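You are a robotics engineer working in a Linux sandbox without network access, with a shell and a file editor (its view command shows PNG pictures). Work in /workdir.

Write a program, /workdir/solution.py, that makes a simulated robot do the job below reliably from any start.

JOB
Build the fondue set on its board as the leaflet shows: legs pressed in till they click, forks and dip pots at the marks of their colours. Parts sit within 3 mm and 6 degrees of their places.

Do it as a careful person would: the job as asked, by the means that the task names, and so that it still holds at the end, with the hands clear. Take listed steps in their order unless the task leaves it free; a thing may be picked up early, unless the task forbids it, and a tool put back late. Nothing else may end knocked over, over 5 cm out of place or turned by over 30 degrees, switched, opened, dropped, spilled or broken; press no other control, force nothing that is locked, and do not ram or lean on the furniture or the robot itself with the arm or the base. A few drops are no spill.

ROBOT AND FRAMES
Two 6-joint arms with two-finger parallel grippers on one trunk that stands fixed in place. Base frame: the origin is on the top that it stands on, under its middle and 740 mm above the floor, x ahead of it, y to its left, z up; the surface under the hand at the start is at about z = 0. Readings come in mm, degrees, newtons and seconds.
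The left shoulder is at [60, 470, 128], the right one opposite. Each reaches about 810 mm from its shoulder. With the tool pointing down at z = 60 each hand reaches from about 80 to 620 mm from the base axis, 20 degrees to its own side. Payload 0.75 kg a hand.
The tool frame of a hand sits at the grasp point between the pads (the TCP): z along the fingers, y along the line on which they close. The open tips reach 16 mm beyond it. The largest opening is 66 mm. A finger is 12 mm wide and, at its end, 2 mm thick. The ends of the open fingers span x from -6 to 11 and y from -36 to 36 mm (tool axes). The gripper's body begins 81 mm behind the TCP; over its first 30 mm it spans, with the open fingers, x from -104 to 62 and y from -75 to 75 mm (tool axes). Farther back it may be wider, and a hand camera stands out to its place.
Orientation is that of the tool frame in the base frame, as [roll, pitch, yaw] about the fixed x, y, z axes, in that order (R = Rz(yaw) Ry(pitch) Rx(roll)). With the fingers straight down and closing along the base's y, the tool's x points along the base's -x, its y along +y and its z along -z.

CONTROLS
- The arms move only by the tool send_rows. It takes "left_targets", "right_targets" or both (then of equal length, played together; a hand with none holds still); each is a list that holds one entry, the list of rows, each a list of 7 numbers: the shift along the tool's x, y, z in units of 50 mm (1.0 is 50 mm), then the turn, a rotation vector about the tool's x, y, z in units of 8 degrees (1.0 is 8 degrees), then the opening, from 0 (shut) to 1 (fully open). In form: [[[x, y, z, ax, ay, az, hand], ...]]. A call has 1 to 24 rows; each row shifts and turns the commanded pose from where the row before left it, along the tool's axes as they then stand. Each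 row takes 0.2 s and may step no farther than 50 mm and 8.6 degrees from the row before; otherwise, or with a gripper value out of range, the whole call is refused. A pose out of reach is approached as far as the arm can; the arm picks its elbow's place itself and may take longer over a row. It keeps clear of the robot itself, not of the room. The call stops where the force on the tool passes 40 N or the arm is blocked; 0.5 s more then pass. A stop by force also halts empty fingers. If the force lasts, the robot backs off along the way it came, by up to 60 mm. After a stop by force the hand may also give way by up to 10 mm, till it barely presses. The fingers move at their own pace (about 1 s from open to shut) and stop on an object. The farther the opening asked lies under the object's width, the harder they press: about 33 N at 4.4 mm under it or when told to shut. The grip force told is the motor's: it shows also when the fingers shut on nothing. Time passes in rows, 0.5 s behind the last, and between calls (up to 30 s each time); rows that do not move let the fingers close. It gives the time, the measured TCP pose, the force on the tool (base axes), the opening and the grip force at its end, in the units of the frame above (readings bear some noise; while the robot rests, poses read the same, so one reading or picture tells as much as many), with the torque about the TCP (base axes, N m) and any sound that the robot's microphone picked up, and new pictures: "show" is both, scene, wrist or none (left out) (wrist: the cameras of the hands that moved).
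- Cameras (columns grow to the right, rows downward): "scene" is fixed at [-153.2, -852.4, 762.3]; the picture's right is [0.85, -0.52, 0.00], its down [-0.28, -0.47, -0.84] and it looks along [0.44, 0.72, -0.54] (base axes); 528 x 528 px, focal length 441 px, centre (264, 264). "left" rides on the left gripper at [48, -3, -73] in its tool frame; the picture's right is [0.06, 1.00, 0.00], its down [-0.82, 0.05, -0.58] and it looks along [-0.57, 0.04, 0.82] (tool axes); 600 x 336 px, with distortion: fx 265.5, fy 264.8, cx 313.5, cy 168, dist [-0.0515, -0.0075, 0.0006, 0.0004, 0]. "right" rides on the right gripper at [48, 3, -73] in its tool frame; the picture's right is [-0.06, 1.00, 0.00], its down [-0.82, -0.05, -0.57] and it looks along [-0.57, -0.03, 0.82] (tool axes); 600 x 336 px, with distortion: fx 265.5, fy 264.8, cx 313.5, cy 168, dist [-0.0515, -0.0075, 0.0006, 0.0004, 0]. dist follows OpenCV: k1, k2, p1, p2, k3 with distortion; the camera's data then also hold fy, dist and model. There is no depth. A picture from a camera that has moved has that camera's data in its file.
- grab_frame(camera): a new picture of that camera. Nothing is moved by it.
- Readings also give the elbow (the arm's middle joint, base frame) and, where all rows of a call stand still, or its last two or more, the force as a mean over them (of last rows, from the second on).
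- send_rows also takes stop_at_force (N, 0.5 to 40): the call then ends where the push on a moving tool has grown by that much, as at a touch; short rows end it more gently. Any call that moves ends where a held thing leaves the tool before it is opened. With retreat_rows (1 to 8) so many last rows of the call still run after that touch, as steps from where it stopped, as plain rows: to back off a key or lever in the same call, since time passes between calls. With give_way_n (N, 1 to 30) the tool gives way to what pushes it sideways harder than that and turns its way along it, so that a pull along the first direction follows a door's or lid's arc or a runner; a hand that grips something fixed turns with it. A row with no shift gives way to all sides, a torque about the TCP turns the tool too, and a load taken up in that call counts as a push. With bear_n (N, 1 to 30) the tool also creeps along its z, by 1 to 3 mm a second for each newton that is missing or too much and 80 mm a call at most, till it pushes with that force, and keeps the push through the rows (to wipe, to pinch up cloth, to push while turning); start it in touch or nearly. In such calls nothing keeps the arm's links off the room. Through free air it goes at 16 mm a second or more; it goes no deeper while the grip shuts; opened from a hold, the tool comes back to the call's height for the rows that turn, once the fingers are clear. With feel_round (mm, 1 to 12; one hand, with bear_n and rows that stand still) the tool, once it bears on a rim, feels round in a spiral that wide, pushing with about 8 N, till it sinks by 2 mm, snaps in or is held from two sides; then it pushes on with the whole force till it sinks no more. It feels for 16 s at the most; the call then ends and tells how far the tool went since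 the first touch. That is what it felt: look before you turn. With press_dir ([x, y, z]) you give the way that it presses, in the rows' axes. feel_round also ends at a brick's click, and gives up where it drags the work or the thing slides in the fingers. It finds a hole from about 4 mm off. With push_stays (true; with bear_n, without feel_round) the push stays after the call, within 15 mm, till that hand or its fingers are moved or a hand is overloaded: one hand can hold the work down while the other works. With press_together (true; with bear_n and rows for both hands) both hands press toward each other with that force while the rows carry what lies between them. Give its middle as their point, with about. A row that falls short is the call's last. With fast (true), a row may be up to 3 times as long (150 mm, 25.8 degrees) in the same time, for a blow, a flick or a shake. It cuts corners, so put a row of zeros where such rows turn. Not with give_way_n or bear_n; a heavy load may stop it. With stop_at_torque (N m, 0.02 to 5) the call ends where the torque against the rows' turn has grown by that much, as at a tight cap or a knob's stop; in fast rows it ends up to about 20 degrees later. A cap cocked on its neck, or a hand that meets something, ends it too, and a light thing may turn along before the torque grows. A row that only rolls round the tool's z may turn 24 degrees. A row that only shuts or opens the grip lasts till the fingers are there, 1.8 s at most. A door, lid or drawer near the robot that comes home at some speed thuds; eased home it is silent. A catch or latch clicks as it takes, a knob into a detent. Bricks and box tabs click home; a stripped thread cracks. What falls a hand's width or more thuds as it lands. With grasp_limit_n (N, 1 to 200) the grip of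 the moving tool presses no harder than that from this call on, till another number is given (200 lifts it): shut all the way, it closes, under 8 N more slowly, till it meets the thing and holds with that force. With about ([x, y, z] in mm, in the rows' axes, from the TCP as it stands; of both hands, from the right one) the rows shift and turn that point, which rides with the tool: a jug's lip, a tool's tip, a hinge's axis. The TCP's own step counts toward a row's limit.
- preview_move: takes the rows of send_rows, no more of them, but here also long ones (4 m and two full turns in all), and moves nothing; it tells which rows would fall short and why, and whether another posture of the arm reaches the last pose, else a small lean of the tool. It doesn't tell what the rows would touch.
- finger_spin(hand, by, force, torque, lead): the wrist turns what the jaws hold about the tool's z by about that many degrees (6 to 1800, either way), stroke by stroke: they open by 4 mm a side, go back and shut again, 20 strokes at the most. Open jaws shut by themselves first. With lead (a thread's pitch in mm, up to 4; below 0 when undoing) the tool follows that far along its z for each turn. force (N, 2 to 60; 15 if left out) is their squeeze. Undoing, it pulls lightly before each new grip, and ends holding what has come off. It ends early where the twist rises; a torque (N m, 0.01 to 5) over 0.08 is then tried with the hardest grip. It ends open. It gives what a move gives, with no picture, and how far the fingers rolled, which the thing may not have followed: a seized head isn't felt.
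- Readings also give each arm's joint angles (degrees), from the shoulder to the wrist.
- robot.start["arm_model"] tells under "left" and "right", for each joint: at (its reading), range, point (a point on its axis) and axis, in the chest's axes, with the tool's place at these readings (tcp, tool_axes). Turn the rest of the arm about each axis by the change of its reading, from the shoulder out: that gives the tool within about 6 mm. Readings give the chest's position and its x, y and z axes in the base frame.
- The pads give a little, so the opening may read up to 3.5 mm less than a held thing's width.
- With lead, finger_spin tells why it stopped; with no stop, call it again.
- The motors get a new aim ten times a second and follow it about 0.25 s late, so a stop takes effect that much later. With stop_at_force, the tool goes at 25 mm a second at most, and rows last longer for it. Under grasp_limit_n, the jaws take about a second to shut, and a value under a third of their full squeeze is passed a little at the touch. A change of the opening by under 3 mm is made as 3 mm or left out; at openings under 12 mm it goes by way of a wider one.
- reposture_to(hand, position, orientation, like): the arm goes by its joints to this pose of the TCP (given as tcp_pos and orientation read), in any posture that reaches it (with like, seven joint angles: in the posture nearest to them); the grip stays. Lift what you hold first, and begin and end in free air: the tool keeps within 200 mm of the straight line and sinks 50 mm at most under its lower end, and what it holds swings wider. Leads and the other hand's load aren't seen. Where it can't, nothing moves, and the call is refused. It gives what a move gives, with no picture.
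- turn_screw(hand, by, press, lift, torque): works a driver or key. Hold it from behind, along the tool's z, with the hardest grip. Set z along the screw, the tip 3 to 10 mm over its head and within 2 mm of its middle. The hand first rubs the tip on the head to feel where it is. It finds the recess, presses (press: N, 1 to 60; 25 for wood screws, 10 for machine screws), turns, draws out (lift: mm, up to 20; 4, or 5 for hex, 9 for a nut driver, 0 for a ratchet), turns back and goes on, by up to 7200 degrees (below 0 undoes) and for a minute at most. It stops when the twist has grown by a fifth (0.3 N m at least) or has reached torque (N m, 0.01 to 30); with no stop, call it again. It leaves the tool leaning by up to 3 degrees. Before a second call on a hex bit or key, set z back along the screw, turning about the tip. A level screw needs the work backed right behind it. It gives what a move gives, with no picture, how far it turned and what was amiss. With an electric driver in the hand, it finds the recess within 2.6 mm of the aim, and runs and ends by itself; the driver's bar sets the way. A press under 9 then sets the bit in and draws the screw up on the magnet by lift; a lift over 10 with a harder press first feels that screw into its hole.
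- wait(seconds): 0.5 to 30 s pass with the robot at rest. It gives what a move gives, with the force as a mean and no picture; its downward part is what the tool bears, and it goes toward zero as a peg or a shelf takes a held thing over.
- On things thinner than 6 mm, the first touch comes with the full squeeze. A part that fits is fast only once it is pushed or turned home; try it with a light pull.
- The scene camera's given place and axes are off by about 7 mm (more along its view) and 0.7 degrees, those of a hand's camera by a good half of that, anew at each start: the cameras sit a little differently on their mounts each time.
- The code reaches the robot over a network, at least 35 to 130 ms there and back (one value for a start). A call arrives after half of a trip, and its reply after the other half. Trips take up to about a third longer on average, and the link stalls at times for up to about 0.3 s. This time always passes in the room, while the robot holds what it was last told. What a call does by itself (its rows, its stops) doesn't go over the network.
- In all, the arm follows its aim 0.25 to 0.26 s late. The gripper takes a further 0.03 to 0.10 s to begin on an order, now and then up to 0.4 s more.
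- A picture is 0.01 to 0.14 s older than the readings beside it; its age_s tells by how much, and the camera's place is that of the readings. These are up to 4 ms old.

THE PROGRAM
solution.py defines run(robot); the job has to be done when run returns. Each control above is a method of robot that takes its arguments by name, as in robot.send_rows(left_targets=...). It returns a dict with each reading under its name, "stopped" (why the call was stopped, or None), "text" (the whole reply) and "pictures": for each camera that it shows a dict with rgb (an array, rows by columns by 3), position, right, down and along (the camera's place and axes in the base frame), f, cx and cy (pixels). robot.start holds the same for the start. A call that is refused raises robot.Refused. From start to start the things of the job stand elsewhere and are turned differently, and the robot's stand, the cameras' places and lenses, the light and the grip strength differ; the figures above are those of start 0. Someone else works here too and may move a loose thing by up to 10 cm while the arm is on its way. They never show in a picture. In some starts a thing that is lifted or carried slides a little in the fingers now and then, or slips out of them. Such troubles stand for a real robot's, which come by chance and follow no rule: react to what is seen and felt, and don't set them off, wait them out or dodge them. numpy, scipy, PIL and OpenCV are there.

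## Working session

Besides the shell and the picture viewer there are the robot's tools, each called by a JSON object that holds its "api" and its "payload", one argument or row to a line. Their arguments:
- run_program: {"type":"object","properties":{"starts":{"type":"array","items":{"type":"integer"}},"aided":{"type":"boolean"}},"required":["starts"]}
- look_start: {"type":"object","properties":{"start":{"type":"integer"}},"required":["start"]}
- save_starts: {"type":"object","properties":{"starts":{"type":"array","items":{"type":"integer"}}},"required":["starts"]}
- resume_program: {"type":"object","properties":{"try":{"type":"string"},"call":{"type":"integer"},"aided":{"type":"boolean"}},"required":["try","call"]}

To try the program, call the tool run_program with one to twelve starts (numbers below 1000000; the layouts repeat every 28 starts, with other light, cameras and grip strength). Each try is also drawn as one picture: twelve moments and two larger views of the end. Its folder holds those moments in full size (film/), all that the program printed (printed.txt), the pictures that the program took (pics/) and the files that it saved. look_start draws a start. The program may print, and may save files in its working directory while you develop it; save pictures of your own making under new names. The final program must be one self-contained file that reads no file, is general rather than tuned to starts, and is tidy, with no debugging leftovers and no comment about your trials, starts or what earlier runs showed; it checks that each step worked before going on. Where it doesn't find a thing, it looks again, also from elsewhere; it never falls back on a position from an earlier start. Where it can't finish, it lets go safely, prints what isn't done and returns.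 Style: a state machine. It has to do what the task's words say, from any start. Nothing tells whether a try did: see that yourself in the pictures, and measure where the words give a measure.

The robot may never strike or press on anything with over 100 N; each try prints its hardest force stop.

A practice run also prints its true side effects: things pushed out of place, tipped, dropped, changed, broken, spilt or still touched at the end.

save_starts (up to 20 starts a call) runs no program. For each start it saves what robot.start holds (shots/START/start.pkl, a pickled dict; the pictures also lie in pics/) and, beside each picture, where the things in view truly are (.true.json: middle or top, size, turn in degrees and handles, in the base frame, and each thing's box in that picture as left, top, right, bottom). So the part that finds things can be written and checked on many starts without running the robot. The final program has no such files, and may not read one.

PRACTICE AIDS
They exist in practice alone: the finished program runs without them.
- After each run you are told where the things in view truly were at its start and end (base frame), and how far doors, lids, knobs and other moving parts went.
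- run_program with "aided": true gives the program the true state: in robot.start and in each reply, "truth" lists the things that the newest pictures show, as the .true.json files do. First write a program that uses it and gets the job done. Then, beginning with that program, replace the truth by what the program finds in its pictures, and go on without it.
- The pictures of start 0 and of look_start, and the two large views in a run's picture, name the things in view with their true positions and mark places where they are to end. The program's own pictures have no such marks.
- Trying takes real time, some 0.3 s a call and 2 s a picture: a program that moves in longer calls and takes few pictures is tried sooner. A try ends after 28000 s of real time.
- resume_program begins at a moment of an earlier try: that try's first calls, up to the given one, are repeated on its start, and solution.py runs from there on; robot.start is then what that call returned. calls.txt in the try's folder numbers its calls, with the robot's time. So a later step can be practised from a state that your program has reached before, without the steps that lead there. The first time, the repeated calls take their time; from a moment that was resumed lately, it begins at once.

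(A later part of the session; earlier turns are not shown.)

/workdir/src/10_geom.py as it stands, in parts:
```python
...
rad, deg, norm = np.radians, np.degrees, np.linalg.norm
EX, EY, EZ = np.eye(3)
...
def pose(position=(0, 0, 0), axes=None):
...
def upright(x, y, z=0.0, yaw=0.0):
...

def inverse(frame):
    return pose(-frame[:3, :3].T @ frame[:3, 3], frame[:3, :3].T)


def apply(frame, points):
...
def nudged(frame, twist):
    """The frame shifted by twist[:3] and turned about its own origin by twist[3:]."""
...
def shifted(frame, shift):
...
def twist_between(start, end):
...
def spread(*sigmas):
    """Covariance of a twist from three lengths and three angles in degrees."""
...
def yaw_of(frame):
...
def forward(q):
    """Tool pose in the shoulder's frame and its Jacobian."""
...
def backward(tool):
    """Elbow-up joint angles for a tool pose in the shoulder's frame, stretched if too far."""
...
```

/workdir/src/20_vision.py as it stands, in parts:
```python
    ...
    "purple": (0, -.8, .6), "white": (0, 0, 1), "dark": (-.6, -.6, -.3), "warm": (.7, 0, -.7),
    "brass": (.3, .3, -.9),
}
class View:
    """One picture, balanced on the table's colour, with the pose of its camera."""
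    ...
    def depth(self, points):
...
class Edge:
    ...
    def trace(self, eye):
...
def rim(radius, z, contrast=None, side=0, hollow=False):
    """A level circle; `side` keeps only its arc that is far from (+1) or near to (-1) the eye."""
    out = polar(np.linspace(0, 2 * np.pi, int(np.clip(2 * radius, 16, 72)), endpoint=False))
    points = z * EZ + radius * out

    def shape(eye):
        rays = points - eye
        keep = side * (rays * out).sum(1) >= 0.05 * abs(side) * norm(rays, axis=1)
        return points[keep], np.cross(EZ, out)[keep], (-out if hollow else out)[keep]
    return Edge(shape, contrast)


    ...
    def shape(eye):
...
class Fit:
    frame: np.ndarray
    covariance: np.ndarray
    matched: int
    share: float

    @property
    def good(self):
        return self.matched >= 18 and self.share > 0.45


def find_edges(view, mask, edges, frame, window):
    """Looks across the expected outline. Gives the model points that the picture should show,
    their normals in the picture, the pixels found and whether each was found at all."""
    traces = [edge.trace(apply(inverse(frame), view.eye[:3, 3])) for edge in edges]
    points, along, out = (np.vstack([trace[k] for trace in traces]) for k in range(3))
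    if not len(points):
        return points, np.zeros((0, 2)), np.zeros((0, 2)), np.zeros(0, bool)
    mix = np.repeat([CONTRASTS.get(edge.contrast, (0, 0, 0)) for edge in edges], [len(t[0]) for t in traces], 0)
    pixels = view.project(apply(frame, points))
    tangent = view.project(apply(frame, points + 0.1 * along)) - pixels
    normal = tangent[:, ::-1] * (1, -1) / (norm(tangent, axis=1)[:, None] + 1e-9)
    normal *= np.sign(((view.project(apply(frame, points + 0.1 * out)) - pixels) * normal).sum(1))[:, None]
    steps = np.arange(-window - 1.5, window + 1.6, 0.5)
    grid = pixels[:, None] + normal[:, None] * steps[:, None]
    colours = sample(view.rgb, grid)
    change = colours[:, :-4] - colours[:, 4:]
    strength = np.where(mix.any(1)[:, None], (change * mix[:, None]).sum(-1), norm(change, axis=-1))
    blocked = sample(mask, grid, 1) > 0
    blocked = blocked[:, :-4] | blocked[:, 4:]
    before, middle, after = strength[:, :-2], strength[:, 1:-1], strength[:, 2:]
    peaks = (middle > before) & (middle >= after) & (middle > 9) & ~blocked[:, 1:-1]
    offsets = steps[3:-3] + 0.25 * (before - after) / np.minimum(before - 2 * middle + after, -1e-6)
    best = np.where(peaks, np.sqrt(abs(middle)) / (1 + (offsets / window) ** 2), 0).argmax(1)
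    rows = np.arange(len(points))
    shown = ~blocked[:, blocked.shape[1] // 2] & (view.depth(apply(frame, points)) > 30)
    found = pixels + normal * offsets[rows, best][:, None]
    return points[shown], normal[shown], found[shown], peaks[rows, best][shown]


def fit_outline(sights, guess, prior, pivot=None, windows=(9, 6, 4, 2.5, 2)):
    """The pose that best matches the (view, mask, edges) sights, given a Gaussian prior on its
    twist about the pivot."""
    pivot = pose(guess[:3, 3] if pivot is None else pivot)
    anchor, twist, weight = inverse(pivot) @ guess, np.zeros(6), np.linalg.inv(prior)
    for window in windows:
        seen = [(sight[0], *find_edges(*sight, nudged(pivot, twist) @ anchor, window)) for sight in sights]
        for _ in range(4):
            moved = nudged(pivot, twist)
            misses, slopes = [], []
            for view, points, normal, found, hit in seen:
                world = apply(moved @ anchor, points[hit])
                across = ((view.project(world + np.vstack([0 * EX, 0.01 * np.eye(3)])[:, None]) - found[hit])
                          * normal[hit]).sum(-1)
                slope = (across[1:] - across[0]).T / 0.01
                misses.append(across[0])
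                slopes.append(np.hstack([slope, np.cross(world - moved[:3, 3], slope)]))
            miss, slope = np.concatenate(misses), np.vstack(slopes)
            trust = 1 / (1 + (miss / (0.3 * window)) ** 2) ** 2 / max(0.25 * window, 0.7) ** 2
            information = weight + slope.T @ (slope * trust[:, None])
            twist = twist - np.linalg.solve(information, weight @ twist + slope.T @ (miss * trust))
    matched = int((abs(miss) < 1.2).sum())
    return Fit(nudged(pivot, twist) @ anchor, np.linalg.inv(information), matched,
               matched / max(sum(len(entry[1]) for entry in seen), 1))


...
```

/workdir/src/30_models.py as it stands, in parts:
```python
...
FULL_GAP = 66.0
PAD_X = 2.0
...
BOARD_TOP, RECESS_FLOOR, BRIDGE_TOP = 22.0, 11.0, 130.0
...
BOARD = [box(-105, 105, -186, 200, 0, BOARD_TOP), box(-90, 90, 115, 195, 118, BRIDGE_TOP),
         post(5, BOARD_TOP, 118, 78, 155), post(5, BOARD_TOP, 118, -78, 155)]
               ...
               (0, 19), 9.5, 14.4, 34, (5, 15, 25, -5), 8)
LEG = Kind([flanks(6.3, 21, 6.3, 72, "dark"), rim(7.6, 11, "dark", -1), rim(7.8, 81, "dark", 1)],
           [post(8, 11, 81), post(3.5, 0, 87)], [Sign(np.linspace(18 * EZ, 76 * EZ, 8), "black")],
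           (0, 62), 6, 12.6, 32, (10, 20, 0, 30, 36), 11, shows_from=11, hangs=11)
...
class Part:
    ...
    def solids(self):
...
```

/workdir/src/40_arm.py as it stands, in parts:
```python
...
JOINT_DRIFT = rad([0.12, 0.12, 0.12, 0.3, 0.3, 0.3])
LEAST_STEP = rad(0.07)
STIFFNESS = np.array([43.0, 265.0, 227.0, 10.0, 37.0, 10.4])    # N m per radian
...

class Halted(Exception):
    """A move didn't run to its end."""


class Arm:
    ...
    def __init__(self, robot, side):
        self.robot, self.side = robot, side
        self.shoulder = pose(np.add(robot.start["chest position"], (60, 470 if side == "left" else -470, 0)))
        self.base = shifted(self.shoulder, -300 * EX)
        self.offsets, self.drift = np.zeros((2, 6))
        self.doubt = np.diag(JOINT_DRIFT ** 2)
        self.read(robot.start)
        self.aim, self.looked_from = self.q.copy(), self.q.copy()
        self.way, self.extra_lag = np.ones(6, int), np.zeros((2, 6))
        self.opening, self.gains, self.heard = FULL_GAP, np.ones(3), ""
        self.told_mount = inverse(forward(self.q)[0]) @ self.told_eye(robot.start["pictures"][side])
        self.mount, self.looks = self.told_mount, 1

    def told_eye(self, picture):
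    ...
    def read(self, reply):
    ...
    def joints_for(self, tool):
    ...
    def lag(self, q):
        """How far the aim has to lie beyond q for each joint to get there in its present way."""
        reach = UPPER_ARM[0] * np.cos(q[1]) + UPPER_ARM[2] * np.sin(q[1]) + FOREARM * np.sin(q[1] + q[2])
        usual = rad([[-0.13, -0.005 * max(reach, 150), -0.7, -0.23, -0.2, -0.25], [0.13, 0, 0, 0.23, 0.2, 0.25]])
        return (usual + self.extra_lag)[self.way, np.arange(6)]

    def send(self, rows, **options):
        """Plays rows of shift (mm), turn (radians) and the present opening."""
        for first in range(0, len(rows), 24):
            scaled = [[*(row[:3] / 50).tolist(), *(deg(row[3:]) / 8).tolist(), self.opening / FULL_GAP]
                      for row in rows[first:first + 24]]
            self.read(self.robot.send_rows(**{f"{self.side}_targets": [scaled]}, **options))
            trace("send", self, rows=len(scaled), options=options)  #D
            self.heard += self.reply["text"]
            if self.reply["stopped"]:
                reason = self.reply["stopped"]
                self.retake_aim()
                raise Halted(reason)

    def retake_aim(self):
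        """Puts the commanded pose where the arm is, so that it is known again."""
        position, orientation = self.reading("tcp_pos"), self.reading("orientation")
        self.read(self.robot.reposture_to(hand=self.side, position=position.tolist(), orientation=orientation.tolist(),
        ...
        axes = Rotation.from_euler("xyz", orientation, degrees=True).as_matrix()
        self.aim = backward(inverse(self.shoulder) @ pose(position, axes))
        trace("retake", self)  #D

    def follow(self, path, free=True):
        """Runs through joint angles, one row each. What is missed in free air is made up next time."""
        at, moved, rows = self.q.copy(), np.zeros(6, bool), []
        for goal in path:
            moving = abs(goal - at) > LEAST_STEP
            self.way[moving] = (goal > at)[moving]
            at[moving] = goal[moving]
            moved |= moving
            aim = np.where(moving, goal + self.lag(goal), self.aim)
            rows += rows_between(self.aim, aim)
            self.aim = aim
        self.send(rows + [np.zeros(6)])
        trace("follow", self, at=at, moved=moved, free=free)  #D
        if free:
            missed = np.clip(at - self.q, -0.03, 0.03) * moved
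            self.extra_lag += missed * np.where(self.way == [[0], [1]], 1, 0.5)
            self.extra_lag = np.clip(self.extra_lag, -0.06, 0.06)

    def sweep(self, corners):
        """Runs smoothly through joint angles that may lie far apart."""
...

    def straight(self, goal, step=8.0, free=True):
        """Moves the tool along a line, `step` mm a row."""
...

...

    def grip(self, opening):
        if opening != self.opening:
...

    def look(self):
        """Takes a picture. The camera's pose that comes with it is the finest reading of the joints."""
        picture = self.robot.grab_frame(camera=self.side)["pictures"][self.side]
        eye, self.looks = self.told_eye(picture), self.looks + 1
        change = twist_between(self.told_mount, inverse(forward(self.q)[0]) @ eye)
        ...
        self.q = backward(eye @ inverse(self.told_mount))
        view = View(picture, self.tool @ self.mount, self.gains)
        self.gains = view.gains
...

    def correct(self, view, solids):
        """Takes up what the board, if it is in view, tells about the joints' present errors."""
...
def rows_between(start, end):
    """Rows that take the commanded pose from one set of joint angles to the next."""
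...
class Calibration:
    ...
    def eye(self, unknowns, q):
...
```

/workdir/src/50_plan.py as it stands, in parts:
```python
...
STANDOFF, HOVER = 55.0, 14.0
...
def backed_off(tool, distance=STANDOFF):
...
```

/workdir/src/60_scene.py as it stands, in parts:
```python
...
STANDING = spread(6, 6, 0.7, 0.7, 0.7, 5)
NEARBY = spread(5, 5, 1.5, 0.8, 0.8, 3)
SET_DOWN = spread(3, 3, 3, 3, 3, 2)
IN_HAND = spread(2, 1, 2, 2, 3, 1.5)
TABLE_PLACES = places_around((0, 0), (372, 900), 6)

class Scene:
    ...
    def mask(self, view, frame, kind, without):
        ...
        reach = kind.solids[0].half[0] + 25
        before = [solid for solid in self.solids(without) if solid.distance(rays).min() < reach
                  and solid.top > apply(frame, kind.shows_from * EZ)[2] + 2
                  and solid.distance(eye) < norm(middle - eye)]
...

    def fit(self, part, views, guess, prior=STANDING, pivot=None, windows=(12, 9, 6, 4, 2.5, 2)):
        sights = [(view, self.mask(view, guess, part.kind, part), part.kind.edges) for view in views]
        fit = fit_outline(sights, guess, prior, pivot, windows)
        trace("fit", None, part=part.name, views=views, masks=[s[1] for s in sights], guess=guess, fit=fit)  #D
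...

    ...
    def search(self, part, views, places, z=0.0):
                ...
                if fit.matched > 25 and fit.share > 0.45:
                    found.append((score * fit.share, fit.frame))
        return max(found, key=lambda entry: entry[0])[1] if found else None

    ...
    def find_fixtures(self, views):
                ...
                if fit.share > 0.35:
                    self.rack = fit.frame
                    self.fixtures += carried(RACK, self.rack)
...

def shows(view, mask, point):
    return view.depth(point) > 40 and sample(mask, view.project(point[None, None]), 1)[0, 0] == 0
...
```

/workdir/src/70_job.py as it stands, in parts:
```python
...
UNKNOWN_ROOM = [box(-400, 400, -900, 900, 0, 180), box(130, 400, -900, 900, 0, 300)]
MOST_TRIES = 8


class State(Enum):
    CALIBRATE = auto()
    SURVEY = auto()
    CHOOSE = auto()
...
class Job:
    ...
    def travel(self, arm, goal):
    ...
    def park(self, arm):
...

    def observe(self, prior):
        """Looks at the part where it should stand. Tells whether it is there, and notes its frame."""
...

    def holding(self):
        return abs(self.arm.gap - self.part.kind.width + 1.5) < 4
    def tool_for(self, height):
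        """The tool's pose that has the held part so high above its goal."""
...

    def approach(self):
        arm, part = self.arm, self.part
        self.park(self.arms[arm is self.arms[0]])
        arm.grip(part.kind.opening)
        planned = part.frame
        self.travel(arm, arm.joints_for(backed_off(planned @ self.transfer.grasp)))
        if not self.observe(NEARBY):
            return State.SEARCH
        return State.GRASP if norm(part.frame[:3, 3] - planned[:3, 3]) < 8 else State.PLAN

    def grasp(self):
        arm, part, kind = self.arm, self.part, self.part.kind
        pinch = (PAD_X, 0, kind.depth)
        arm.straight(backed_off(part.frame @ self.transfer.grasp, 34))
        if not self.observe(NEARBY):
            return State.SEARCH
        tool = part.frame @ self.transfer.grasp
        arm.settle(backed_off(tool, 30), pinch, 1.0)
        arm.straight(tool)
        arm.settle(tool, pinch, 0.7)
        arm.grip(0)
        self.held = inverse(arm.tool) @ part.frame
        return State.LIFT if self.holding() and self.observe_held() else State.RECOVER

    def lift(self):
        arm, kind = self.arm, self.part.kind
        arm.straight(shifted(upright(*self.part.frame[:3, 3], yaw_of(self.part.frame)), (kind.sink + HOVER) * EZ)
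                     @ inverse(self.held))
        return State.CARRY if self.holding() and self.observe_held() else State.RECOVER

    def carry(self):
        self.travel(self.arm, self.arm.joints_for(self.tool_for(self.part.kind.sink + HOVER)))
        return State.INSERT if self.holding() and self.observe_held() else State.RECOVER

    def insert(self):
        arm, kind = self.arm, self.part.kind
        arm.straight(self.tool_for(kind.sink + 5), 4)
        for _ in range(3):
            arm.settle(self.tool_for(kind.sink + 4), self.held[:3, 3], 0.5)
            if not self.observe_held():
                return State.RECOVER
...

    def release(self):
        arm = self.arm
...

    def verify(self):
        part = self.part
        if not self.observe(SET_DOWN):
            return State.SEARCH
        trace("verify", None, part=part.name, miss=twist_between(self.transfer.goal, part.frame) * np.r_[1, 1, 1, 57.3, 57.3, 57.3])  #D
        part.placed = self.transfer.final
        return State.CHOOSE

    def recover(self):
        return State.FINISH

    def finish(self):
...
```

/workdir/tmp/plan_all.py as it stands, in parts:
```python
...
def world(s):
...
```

View /workdir/tmp/a.png

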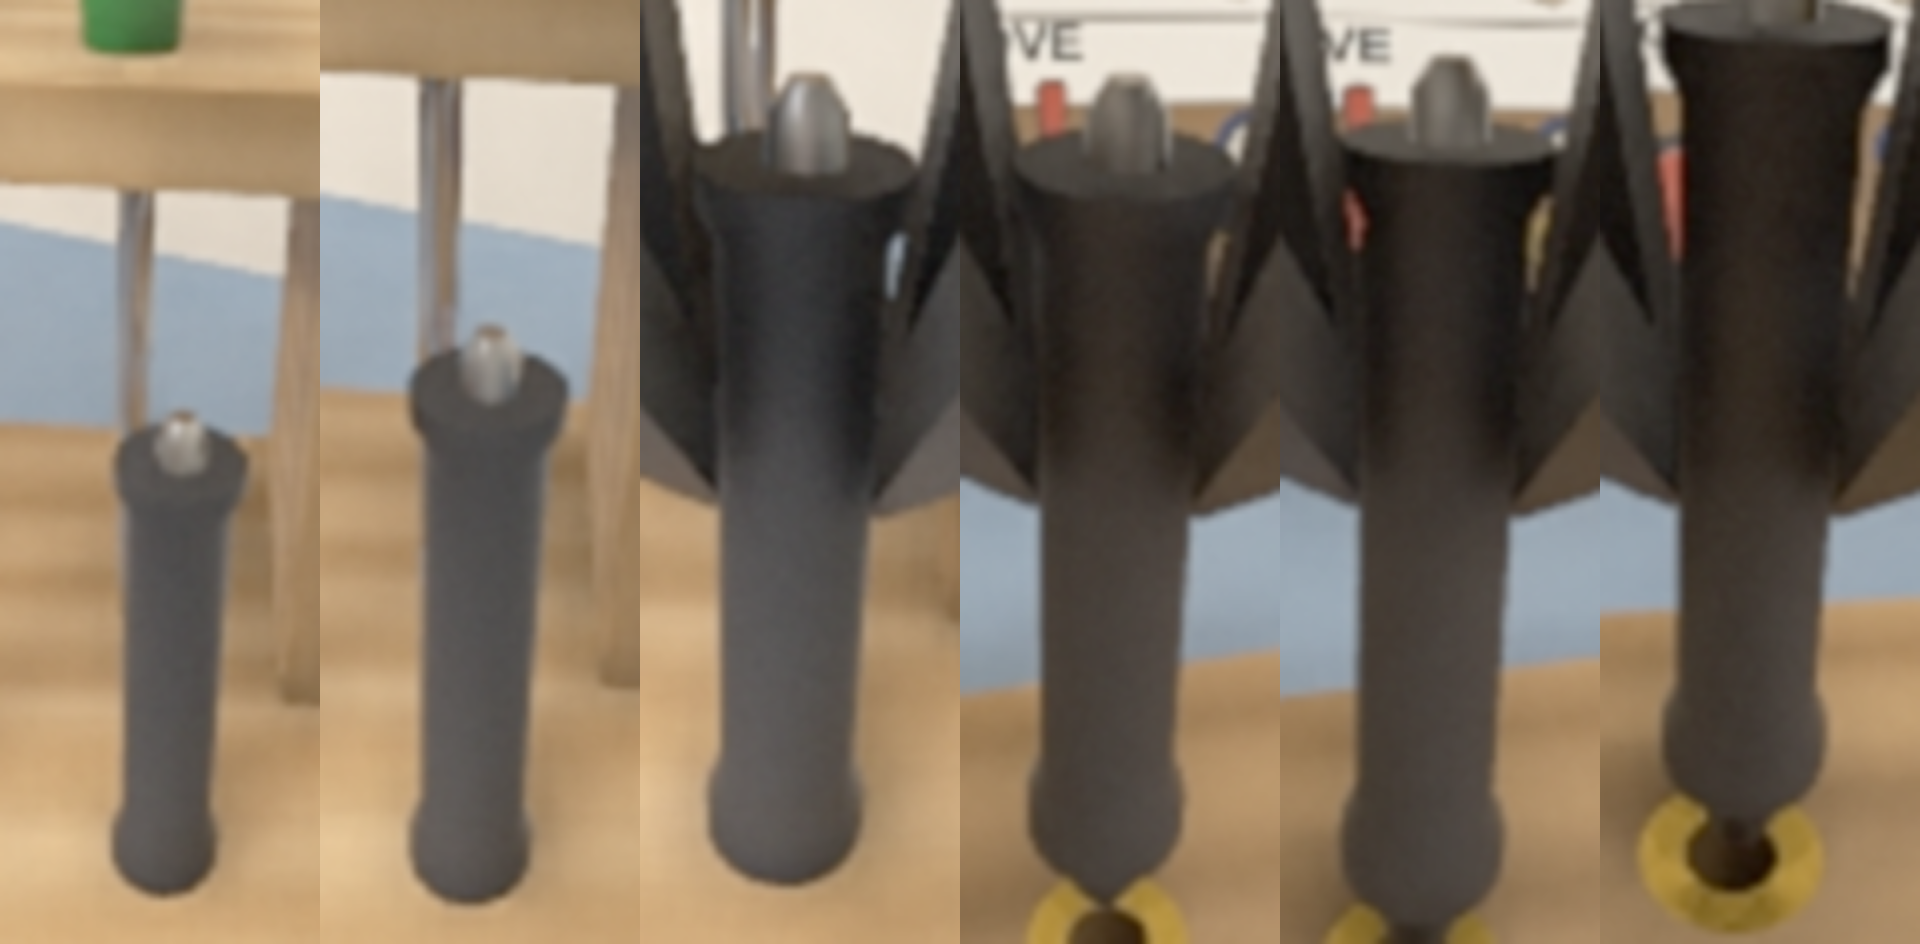

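```bash
cd /workdir; export OMP_NUM_THREADS=1 OPENBLAS_NUM_THREADS=1; cat > dev/ed.py <<'E'
def sub(f,*pairs):
    f='/workdir/'+f;s=open(f).read()
    for a,b in zip(pairs[::2],pairs[1::2]):
        assert s.count(a)==1,(f,a,s.count(a));s=s.replace(a,b)
    open(f,'w').write(s)
def between(f,a,b,new):
    f='/workdir/'+f;s=open(f).read();assert s.count(a)==1,(a,s.count(a));i=s.index(a);j=s.index(b,i+1) if b else len(s);open(f,'w').write(s[:i]+new+s[j:])
E
python3 - <<'E'
import sys;sys.path.insert(0,'dev')
from ed import *
A='src/40_arm.py'
between(A,'LEAST_STEP =','class Halted','LEAST_STEP = rad(0.15)\n\n\n')
sub(A,'''        self.aim, self.looked_from = self.q.copy(), self.q.copy()
        self.way, self.extra_lag = np.ones(6, int), np.zeros((2, 6))
''','''        self.aim, self.wanted, self.looked_from = np.tile(self.q, (3, 1))
        self.way, self.extra_lag, self.lesson = np.ones(6, int), np.zeros((2, 6)), 0
''','''        self.told_mount = inverse(forward(self.q)[0]) @ self.told_eye(robot.start["pictures"][side])
        self.mount, self.looks = self.told_mount, 1
''','''        self.told_mount = inverse(forward(self.q)[0]) @ self.told_eye(robot.start["pictures"][side])
        self.mount, self.told_changes = self.told_mount, []
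''','[[-0.13, -0.005 * max(reach, 150), -0.7, -0.23, -0.2, -0.25], [0.13, 0, 0, 0.23, 0.2, 0.25]]','[[-0.08, -0.005 * max(reach, 150), -0.8, -0.12, -0.15, -0.12], [0.08, -0.1, -0.3, 0.12, 0.15, 0.12]]',
'''        self.aim = backward(inverse(self.shoulder) @ pose(position, axes))
''','''        self.aim, self.lesson = backward(inverse(self.shoulder) @ pose(position, axes)), 0
''')
between(A,'    def follow(','    def sweep(','''    def follow(self, path, free=True):
        """Runs through joint angles, one row each. What is missed in free air is made up next time."""
        missed = np.clip(self.wanted - self.q, -0.03, 0.03)
        self.extra_lag = np.clip(self.extra_lag + self.lesson * missed, -0.05, 0.05)
        at, run, rows = self.q.copy(), np.zeros(6), []
        for goal, ahead in zip(path, [*path[1:], path[-1]]):
            moving = abs(ahead - at) > LEAST_STEP
            way = np.where(moving, ahead > at, self.way)
            run = run * (way == self.way) + moving * abs(ahead - at)
            self.way, at = way, np.where(moving, ahead, at)
            aim = goal + self.lag(goal)
            rows += rows_between(self.aim, aim)
            self.aim = aim
        self.wanted = path[-1]
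        self.lesson = free * (run > rad(0.8)) * np.where(self.way == [[0], [1]], 0.5, 0.25)
        self.send(rows + [np.zeros(6)] * 2)
        trace("follow", self, at=self.wanted, moved=run > 0, free=free)  #D

''')
between(A,'    def straight(','    def grip(','''    def line(self, start, goal, step):
        twist = twist_between(start, goal)
        count = int(max(norm(twist[:3]) / step, deg(norm(twist[3:])) / 3)) + 1
        return [self.joints_for(nudged(start, share * twist)) for share in np.linspace(0, 1, count + 1)]

    def straight(self, goal, step=8.0, free=True):
        """Moves the tool along a line, `step` mm a row."""
        self.follow(self.line(self.tool, goal, step), free)

    def run_up(self, goal, back):
        """Comes to a pose from some way back. The joints stick on short moves, but repeat such a run well."""
        start = shifted(goal, back)
        self.follow(self.line(self.tool, start, 8) + self.line(start, goal, 6))
        self.lesson = 0.6

    def press(self, direction, force, **options):
        """Presses with a force in newtons, and relaxes. Gives the reply's text."""
        self.send([np.zeros(6)] * 8, bear_n=force, press_dir=(direction @ self.tool[:3, :3]).tolist(), **options)
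        text = self.reply["text"]
        self.retake_aim()
        return text

''')
between(A,'        eye, self.looks =','        view = View(','''        eye = self.told_eye(picture)
        self.told_changes.append(twist_between(self.told_mount, inverse(forward(self.q)[0]) @ eye))
        self.q = backward(eye @ inverse(nudged(self.told_mount, np.median(self.told_changes, 0))))
''')
sub(A,'''            self.heard += self.reply["text"]
            if self.reply["stopped"]:''','''            if self.reply["stopped"] and not options:''','self.opening, self.gains, self.heard = FULL_GAP, np.ones(3), ""','self.opening, self.gains = FULL_GAP, np.ones(3)')
V='src/20_vision.py'
sub(V,'"brass": (.3, .3, -.9),','"brass": (.3, .3, -.9), "bright": (.6, .6, .3),','np.clip(2 * radius, 16, 72)','np.clip(2 * radius, 24, 72)',
'def find_edges(view, mask, edges, frame, window):','def find_edges(view, mask, edges, frame, window, floor):',
'''    shown = ~blocked[:, blocked.shape[1] // 2] & (view.depth(apply(frame, points)) > 30)
''','''    world = apply(frame, points)
    shown = ~blocked[:, blocked.shape[1] // 2] & (view.depth(world) > 30) & (world[:, 2] > floor)
''','windows=(9, 6, 4, 2.5, 2)):','windows=(9, 6, 4, 2.5, 2), floor=-np.inf):','    twist about the pivot."""','    twist about the pivot. What lies under the floor is taken as hidden."""',
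'@ anchor, window))','@ anchor, window, floor))',
'''    share: float

''','''    share: float
    score: float

''','''               matched / max(sum(len(entry[1]) for entry in seen), 1))''','''               matched / max(sum(len(entry[1]) for entry in seen), 1), np.exp(-miss ** 2 / 2).sum())''')
sub('src/30_models.py','rim(7.6, 11, "dark", -1), rim(7.8, 81, "dark", 1)],','rim(7.6, 11, "dark", -1), rim(7.8, 81, "dark", 1),\n            rim(2.9, 81, "bright", -1)],')
sub('src/10_geom.py','def inverse(','''def level(frame, z=None):
    """The frame stood upright, at another height if one is given."""
    return upright(*frame[:2, 3], frame[2, 3] if z is None else z, yaw_of(frame))


def inverse(''')
S='src/60_scene.py'
between(S,'NEARBY =','TABLE_PLACES','''NEARBY = spread(6, 6, 1.2, 0.4, 0.4, 3)
SET_DOWN = spread(3, 3, 3, 3, 3, 2)
''')
sub(S,'if solid.distance(rays).min() < reach\n','if solid is not BOARD[0] and solid.distance(rays).min() < reach\n',
'fit = fit_outline(sights, guess, prior, pivot, windows)','fit = fit_outline(sights, guess, prior, pivot, windows, BOARD_TOP if over_board(guess) else -np.inf)',
'found.append((score * fit.share, fit.frame))','found.append((score * fit.share, level(fit.frame, z)))','self.rack = fit.frame','self.rack = level(fit.frame, 0)',
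'def shows(','''def over_board(frame):
    return BOARD[0].distance((*frame[:2, 3], 1))[0] == 0


def shows(''')
J='src/70_job.py'
sub(J,'MOST_TRIES = 8\n','''MOST_TRIES = 8
# How a part may lie in the fingers, in the tool's axes: as it was gripped, and after it has slid.
GRIPPED = spread(0.3, 0.6, 0.3, 0.8, 0.3, 0.6)
UNMOVED = spread(0.05, 0.1, 0.05, 0.1, 0.05, 0.1)
SLID = spread(3, 0.5, 3, 1.5, 5, 2)
''')
between(J,'    def observe(self','    def holding(','''    def observe(self):
        """Looks at the part where it should stand, and fits it in all pictures since the arm came."""
        view = self.arm.look()
        self.arm.correct(view, self.scene.solids())
        alone = self.scene.fit(self.part, [view], self.part.frame, NEARBY)
        self.views.append(view)
        return alone.good and self.scene.fit(self.part, self.views, alone.frame if len(self.views) < 1 else level(alone.frame, self.part.frame[2, 3]), NEARBY, windows=(4, 2.5, 2))

    def observe_held(self, prior=UNMOVED):
        """Looks at the part between the fingers. Tells whether it is there, and notes how it lies."""
        arm, part = self.arm, self.part
        view = arm.look()
        part.frame = arm.tool @ self.held
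        arm.correct(view, self.scene.solids())
        axes, pinch = np.kron(np.eye(2), arm.tool[:3, :3]), apply(arm.tool, (PAD_X, 0, part.kind.depth))
        fit = self.scene.fit(part, [view], arm.tool @ self.held, axes @ prior @ axes.T, pinch, (4, 2.5, 2))
        slid = self.scene.fit(part, [view], arm.tool @ self.held, axes @ SLID @ axes.T, pinch, (20, 14, 9, 6, 4, 2.5, 2))
        trace("held", arm, change=twist_between(self.held, inverse(arm.tool) @ fit.frame) * np.r_[1, 1, 1, 57.3, 57.3, 57.3], slid=twist_between(self.held, inverse(arm.tool) @ slid.frame) * np.r_[1, 1, 1, 57.3, 57.3, 57.3], scores=np.array([fit.score, slid.score, fit.share]), at=fit.frame[:3, 3])  #D
        if slid.score > 1.12 * fit.score + 2:
            fit = slid
        if fit.good:
            part.frame, self.held = fit.frame, inverse(arm.tool) @ fit.frame
        return fit.good

''')
between(J,'    def approach(self','    def release(','''    def approach(self):
        arm, part = self.arm, self.part
        self.park(self.arms[arm is self.arms[0]])
        arm.grip(part.kind.opening)
        self.travel(arm, arm.joints_for(backed_off(part.frame @ self.transfer.grasp)))
        self.views = []
        return State.GRASP

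    def grasp(self):
        arm, part, kind = self.arm, self.part, self.part.kind
        for distance in (34, 0):
            fit = self.observe()
            if not fit:
                return State.SEARCH
            moved, part.frame = norm(fit.frame[:2, 3] - part.frame[:2, 3]), level(fit.frame, part.frame[2, 3])
            if moved > 8:
                return State.PLAN
            tool = level(fit.frame) @ self.transfer.grasp
            arm.straight(backed_off(tool, distance))
        for _ in range(3):
            miss = apply(inverse(tool) @ arm.tool, (PAD_X, 0, kind.depth)) - (PAD_X, 0, kind.depth)
            trace("graspmiss", arm, miss=miss)  #D
            if (abs(miss) < (1.5, 1, 1.5)).all():
                break
            arm.run_up(tool, -14 * tool[:3, 2])
        arm.look()
        self.held = inverse(arm.tool) @ level(fit.frame)
        self.held[1, 3] -= apply(self.held @ self.transfer.grasp, (PAD_X, 0, kind.depth))[1]
        arm.grip(0)
        return State.LIFT if self.holding() and self.observe_held(GRIPPED) else State.RECOVER

    def lift(self):
        arm, kind = self.arm, self.part.kind
        arm.straight(shifted(level(self.part.frame), (kind.sink + HOVER) * EZ) @ inverse(self.held))
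        return State.CARRY if self.holding() and self.observe_held() else State.RECOVER

    def carry(self):
        self.travel(self.arm, self.arm.joints_for(self.tool_for(self.part.kind.sink + HOVER + 6)))
        return State.INSERT if self.holding() and self.observe_held() else State.RECOVER

    def insert(self):
        arm, kind = self.arm, self.part.kind
        for attempt in range(7):
            arm.run_up(self.tool_for(kind.sink + 6), 14 * EZ)
            if not self.observe_held():
                return State.RECOVER
            miss = twist_between(self.transfer.goal, self.part.frame)
            trace("aligned", arm, miss=miss * np.r_[1, 1, 1, 57.3, 57.3, 57.3])  #D
            if norm(miss[:2]) < 0.5 + 0.08 * attempt:
                break
        arm.straight(self.tool_for(max(kind.sink - 12, 0)), 4, free=False)
        self.observe_held()
        if kind.sink > 12:
            arm.straight(self.tool_for(0), 8, free=False)
            self.observe_held()
        return State.PRESS if kind is LEG and self.transfer.final else State.RELEASE

    def press(self):
        for force in (8, 14, 20, 26):
            text = self.arm.press(-EZ, force)
            self.observe_held()
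            if "click" in text:
                break
        return State.RELEASE

''')
between(J,'    def verify(self','    def recover(','''    def verify(self):
        part, view = self.part, self.arm.look()
        self.arm.correct(view, self.scene.solids())
        fit = self.scene.fit(part, [view], self.transfer.goal, SET_DOWN)
        if not fit.good:
            return State.SEARCH
        trace("verify", None, part=part.name, miss=twist_between(self.transfer.goal, fit.frame) * np.r_[1, 1, 1, 57.3, 57.3, 57.3])  #D
        part.frame, part.placed = level(fit.frame, self.transfer.goal[2, 3]), self.transfer.final
        return State.CHOOSE

''')
sub(J,'alone.frame if len(self.views) < 1 else level(alone.frame, self.part.frame[2, 3])','level(alone.frame, self.part.frame[2, 3])')
E
python3 dev/build.py dev; cat > dev/t.sh <<'E'
#!/bin/bash
# t.sh RUN [from-pattern] : condensed trace
sed -n "/${2:-CHOOSE}/,\$p" /workdir/runs/$1/trace.txt | grep -v " fit part\|correct v\| path \|cand part\|retake\|===== [CGLIRV]" | sed 's/  */ /g; s/\[ /[/g; s/ \]/]/g' | cut -c1-${W:-200}
E
chmod +x dev/t.sh
```

```text
1557 lines
```

{"api": "run_program", "payload": {
  "starts": [0]
}}

```text
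start 0: the program ran to its end; ended at 379 s after 208 calls; force stops 0; side effects: none; picture: runs/012_start0/film.png
truly, at the start (base frame, mm): red fondue fork middle [304.0, 581.0, 106.0], turned -70.0 degrees; yellow fondue fork middle [338.0, 636.0, 106.0], turned -70.0 degrees; green fondue fork middle [351.0, 598.0, 106.0], turned -70.0 degrees; blue fondue fork middle [244.0, 602.0, 106.0], turned -70.0 degrees; white fondue fork middle [257.0, 564.0, 106.0], turned -70.0 degrees; purple fondue fork middle [291.0, 619.0, 106.0], turned -70.0 degrees; trivet ring middle [233.0, 382.0, 21.0], turned -90.0 degrees; spirit burner middle [73.0, 134.0, 18.0], turned 108.0 degrees; brass snuffer middle [454.0, 390.0, 12.0], turned -90.0 degrees; fondue pot middle [259.0, -430.0, 32.0], turned 173.0 degrees; fondue pot lid middle [588.0, -366.0, 20.0], turned 120.0 degrees; green dip pot middle [457.0, -236.0, 19.0], turned -179.0 degrees; yellow dip pot middle [67.0, -268.0, 19.0], turned 101.0 degrees; blue dip pot middle [340.0, -208.0, 19.0], turned -62.0 degrees; burner stand leg middle [263.0, 519.0, 53.0], turned -70.0 degrees; burner stand leg middle [319.0, 540.0, 53.0], turned -70.0 degrees
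truly, at the end (base frame, mm): red fondue fork middle [304.0, 581.0, 106.0], turned -70.0 degrees; yellow fondue fork middle [338.0, 636.0, 106.0], turned -70.0 degrees; green fondue fork middle [351.0, 598.0, 106.0], turned -70.0 degrees; blue fondue fork middle [244.0, 602.0, 106.0], turned -70.0 degrees; white fondue fork middle [257.0, 564.0, 106.0], turned -70.0 degrees; purple fondue fork middle [291.0, 619.0, 106.0], turned -70.0 degrees; trivet ring middle [233.0, 382.0, 21.0], turned -90.0 degrees; spirit burner middle [319.0, 51.0, 29.0], turned 120.0 degrees; brass snuffer middle [320.0, 50.0, 52.0], turned -120.0 degrees; fondue pot middle [259.0, -430.0, 32.0], turned 173.0 degrees; fondue pot lid middle [588.0, -366.0, 20.0], turned 120.0 degrees; green dip pot middle [457.0, -236.0, 19.0], turned -179.0 degrees; yellow dip pot middle [67.0, -268.0, 19.0], turned 101.0 degrees; blue dip pot middle [340.0, -208.0, 19.0], turned -62.0 degrees; burner stand leg middle [263.0, 519.0, 53.0], turned -70.0 degrees; burner stand leg middle [317.0, -54.0, 30.0], turned 20.0 degrees
Not done: the leg 2 isn't in its place.
```

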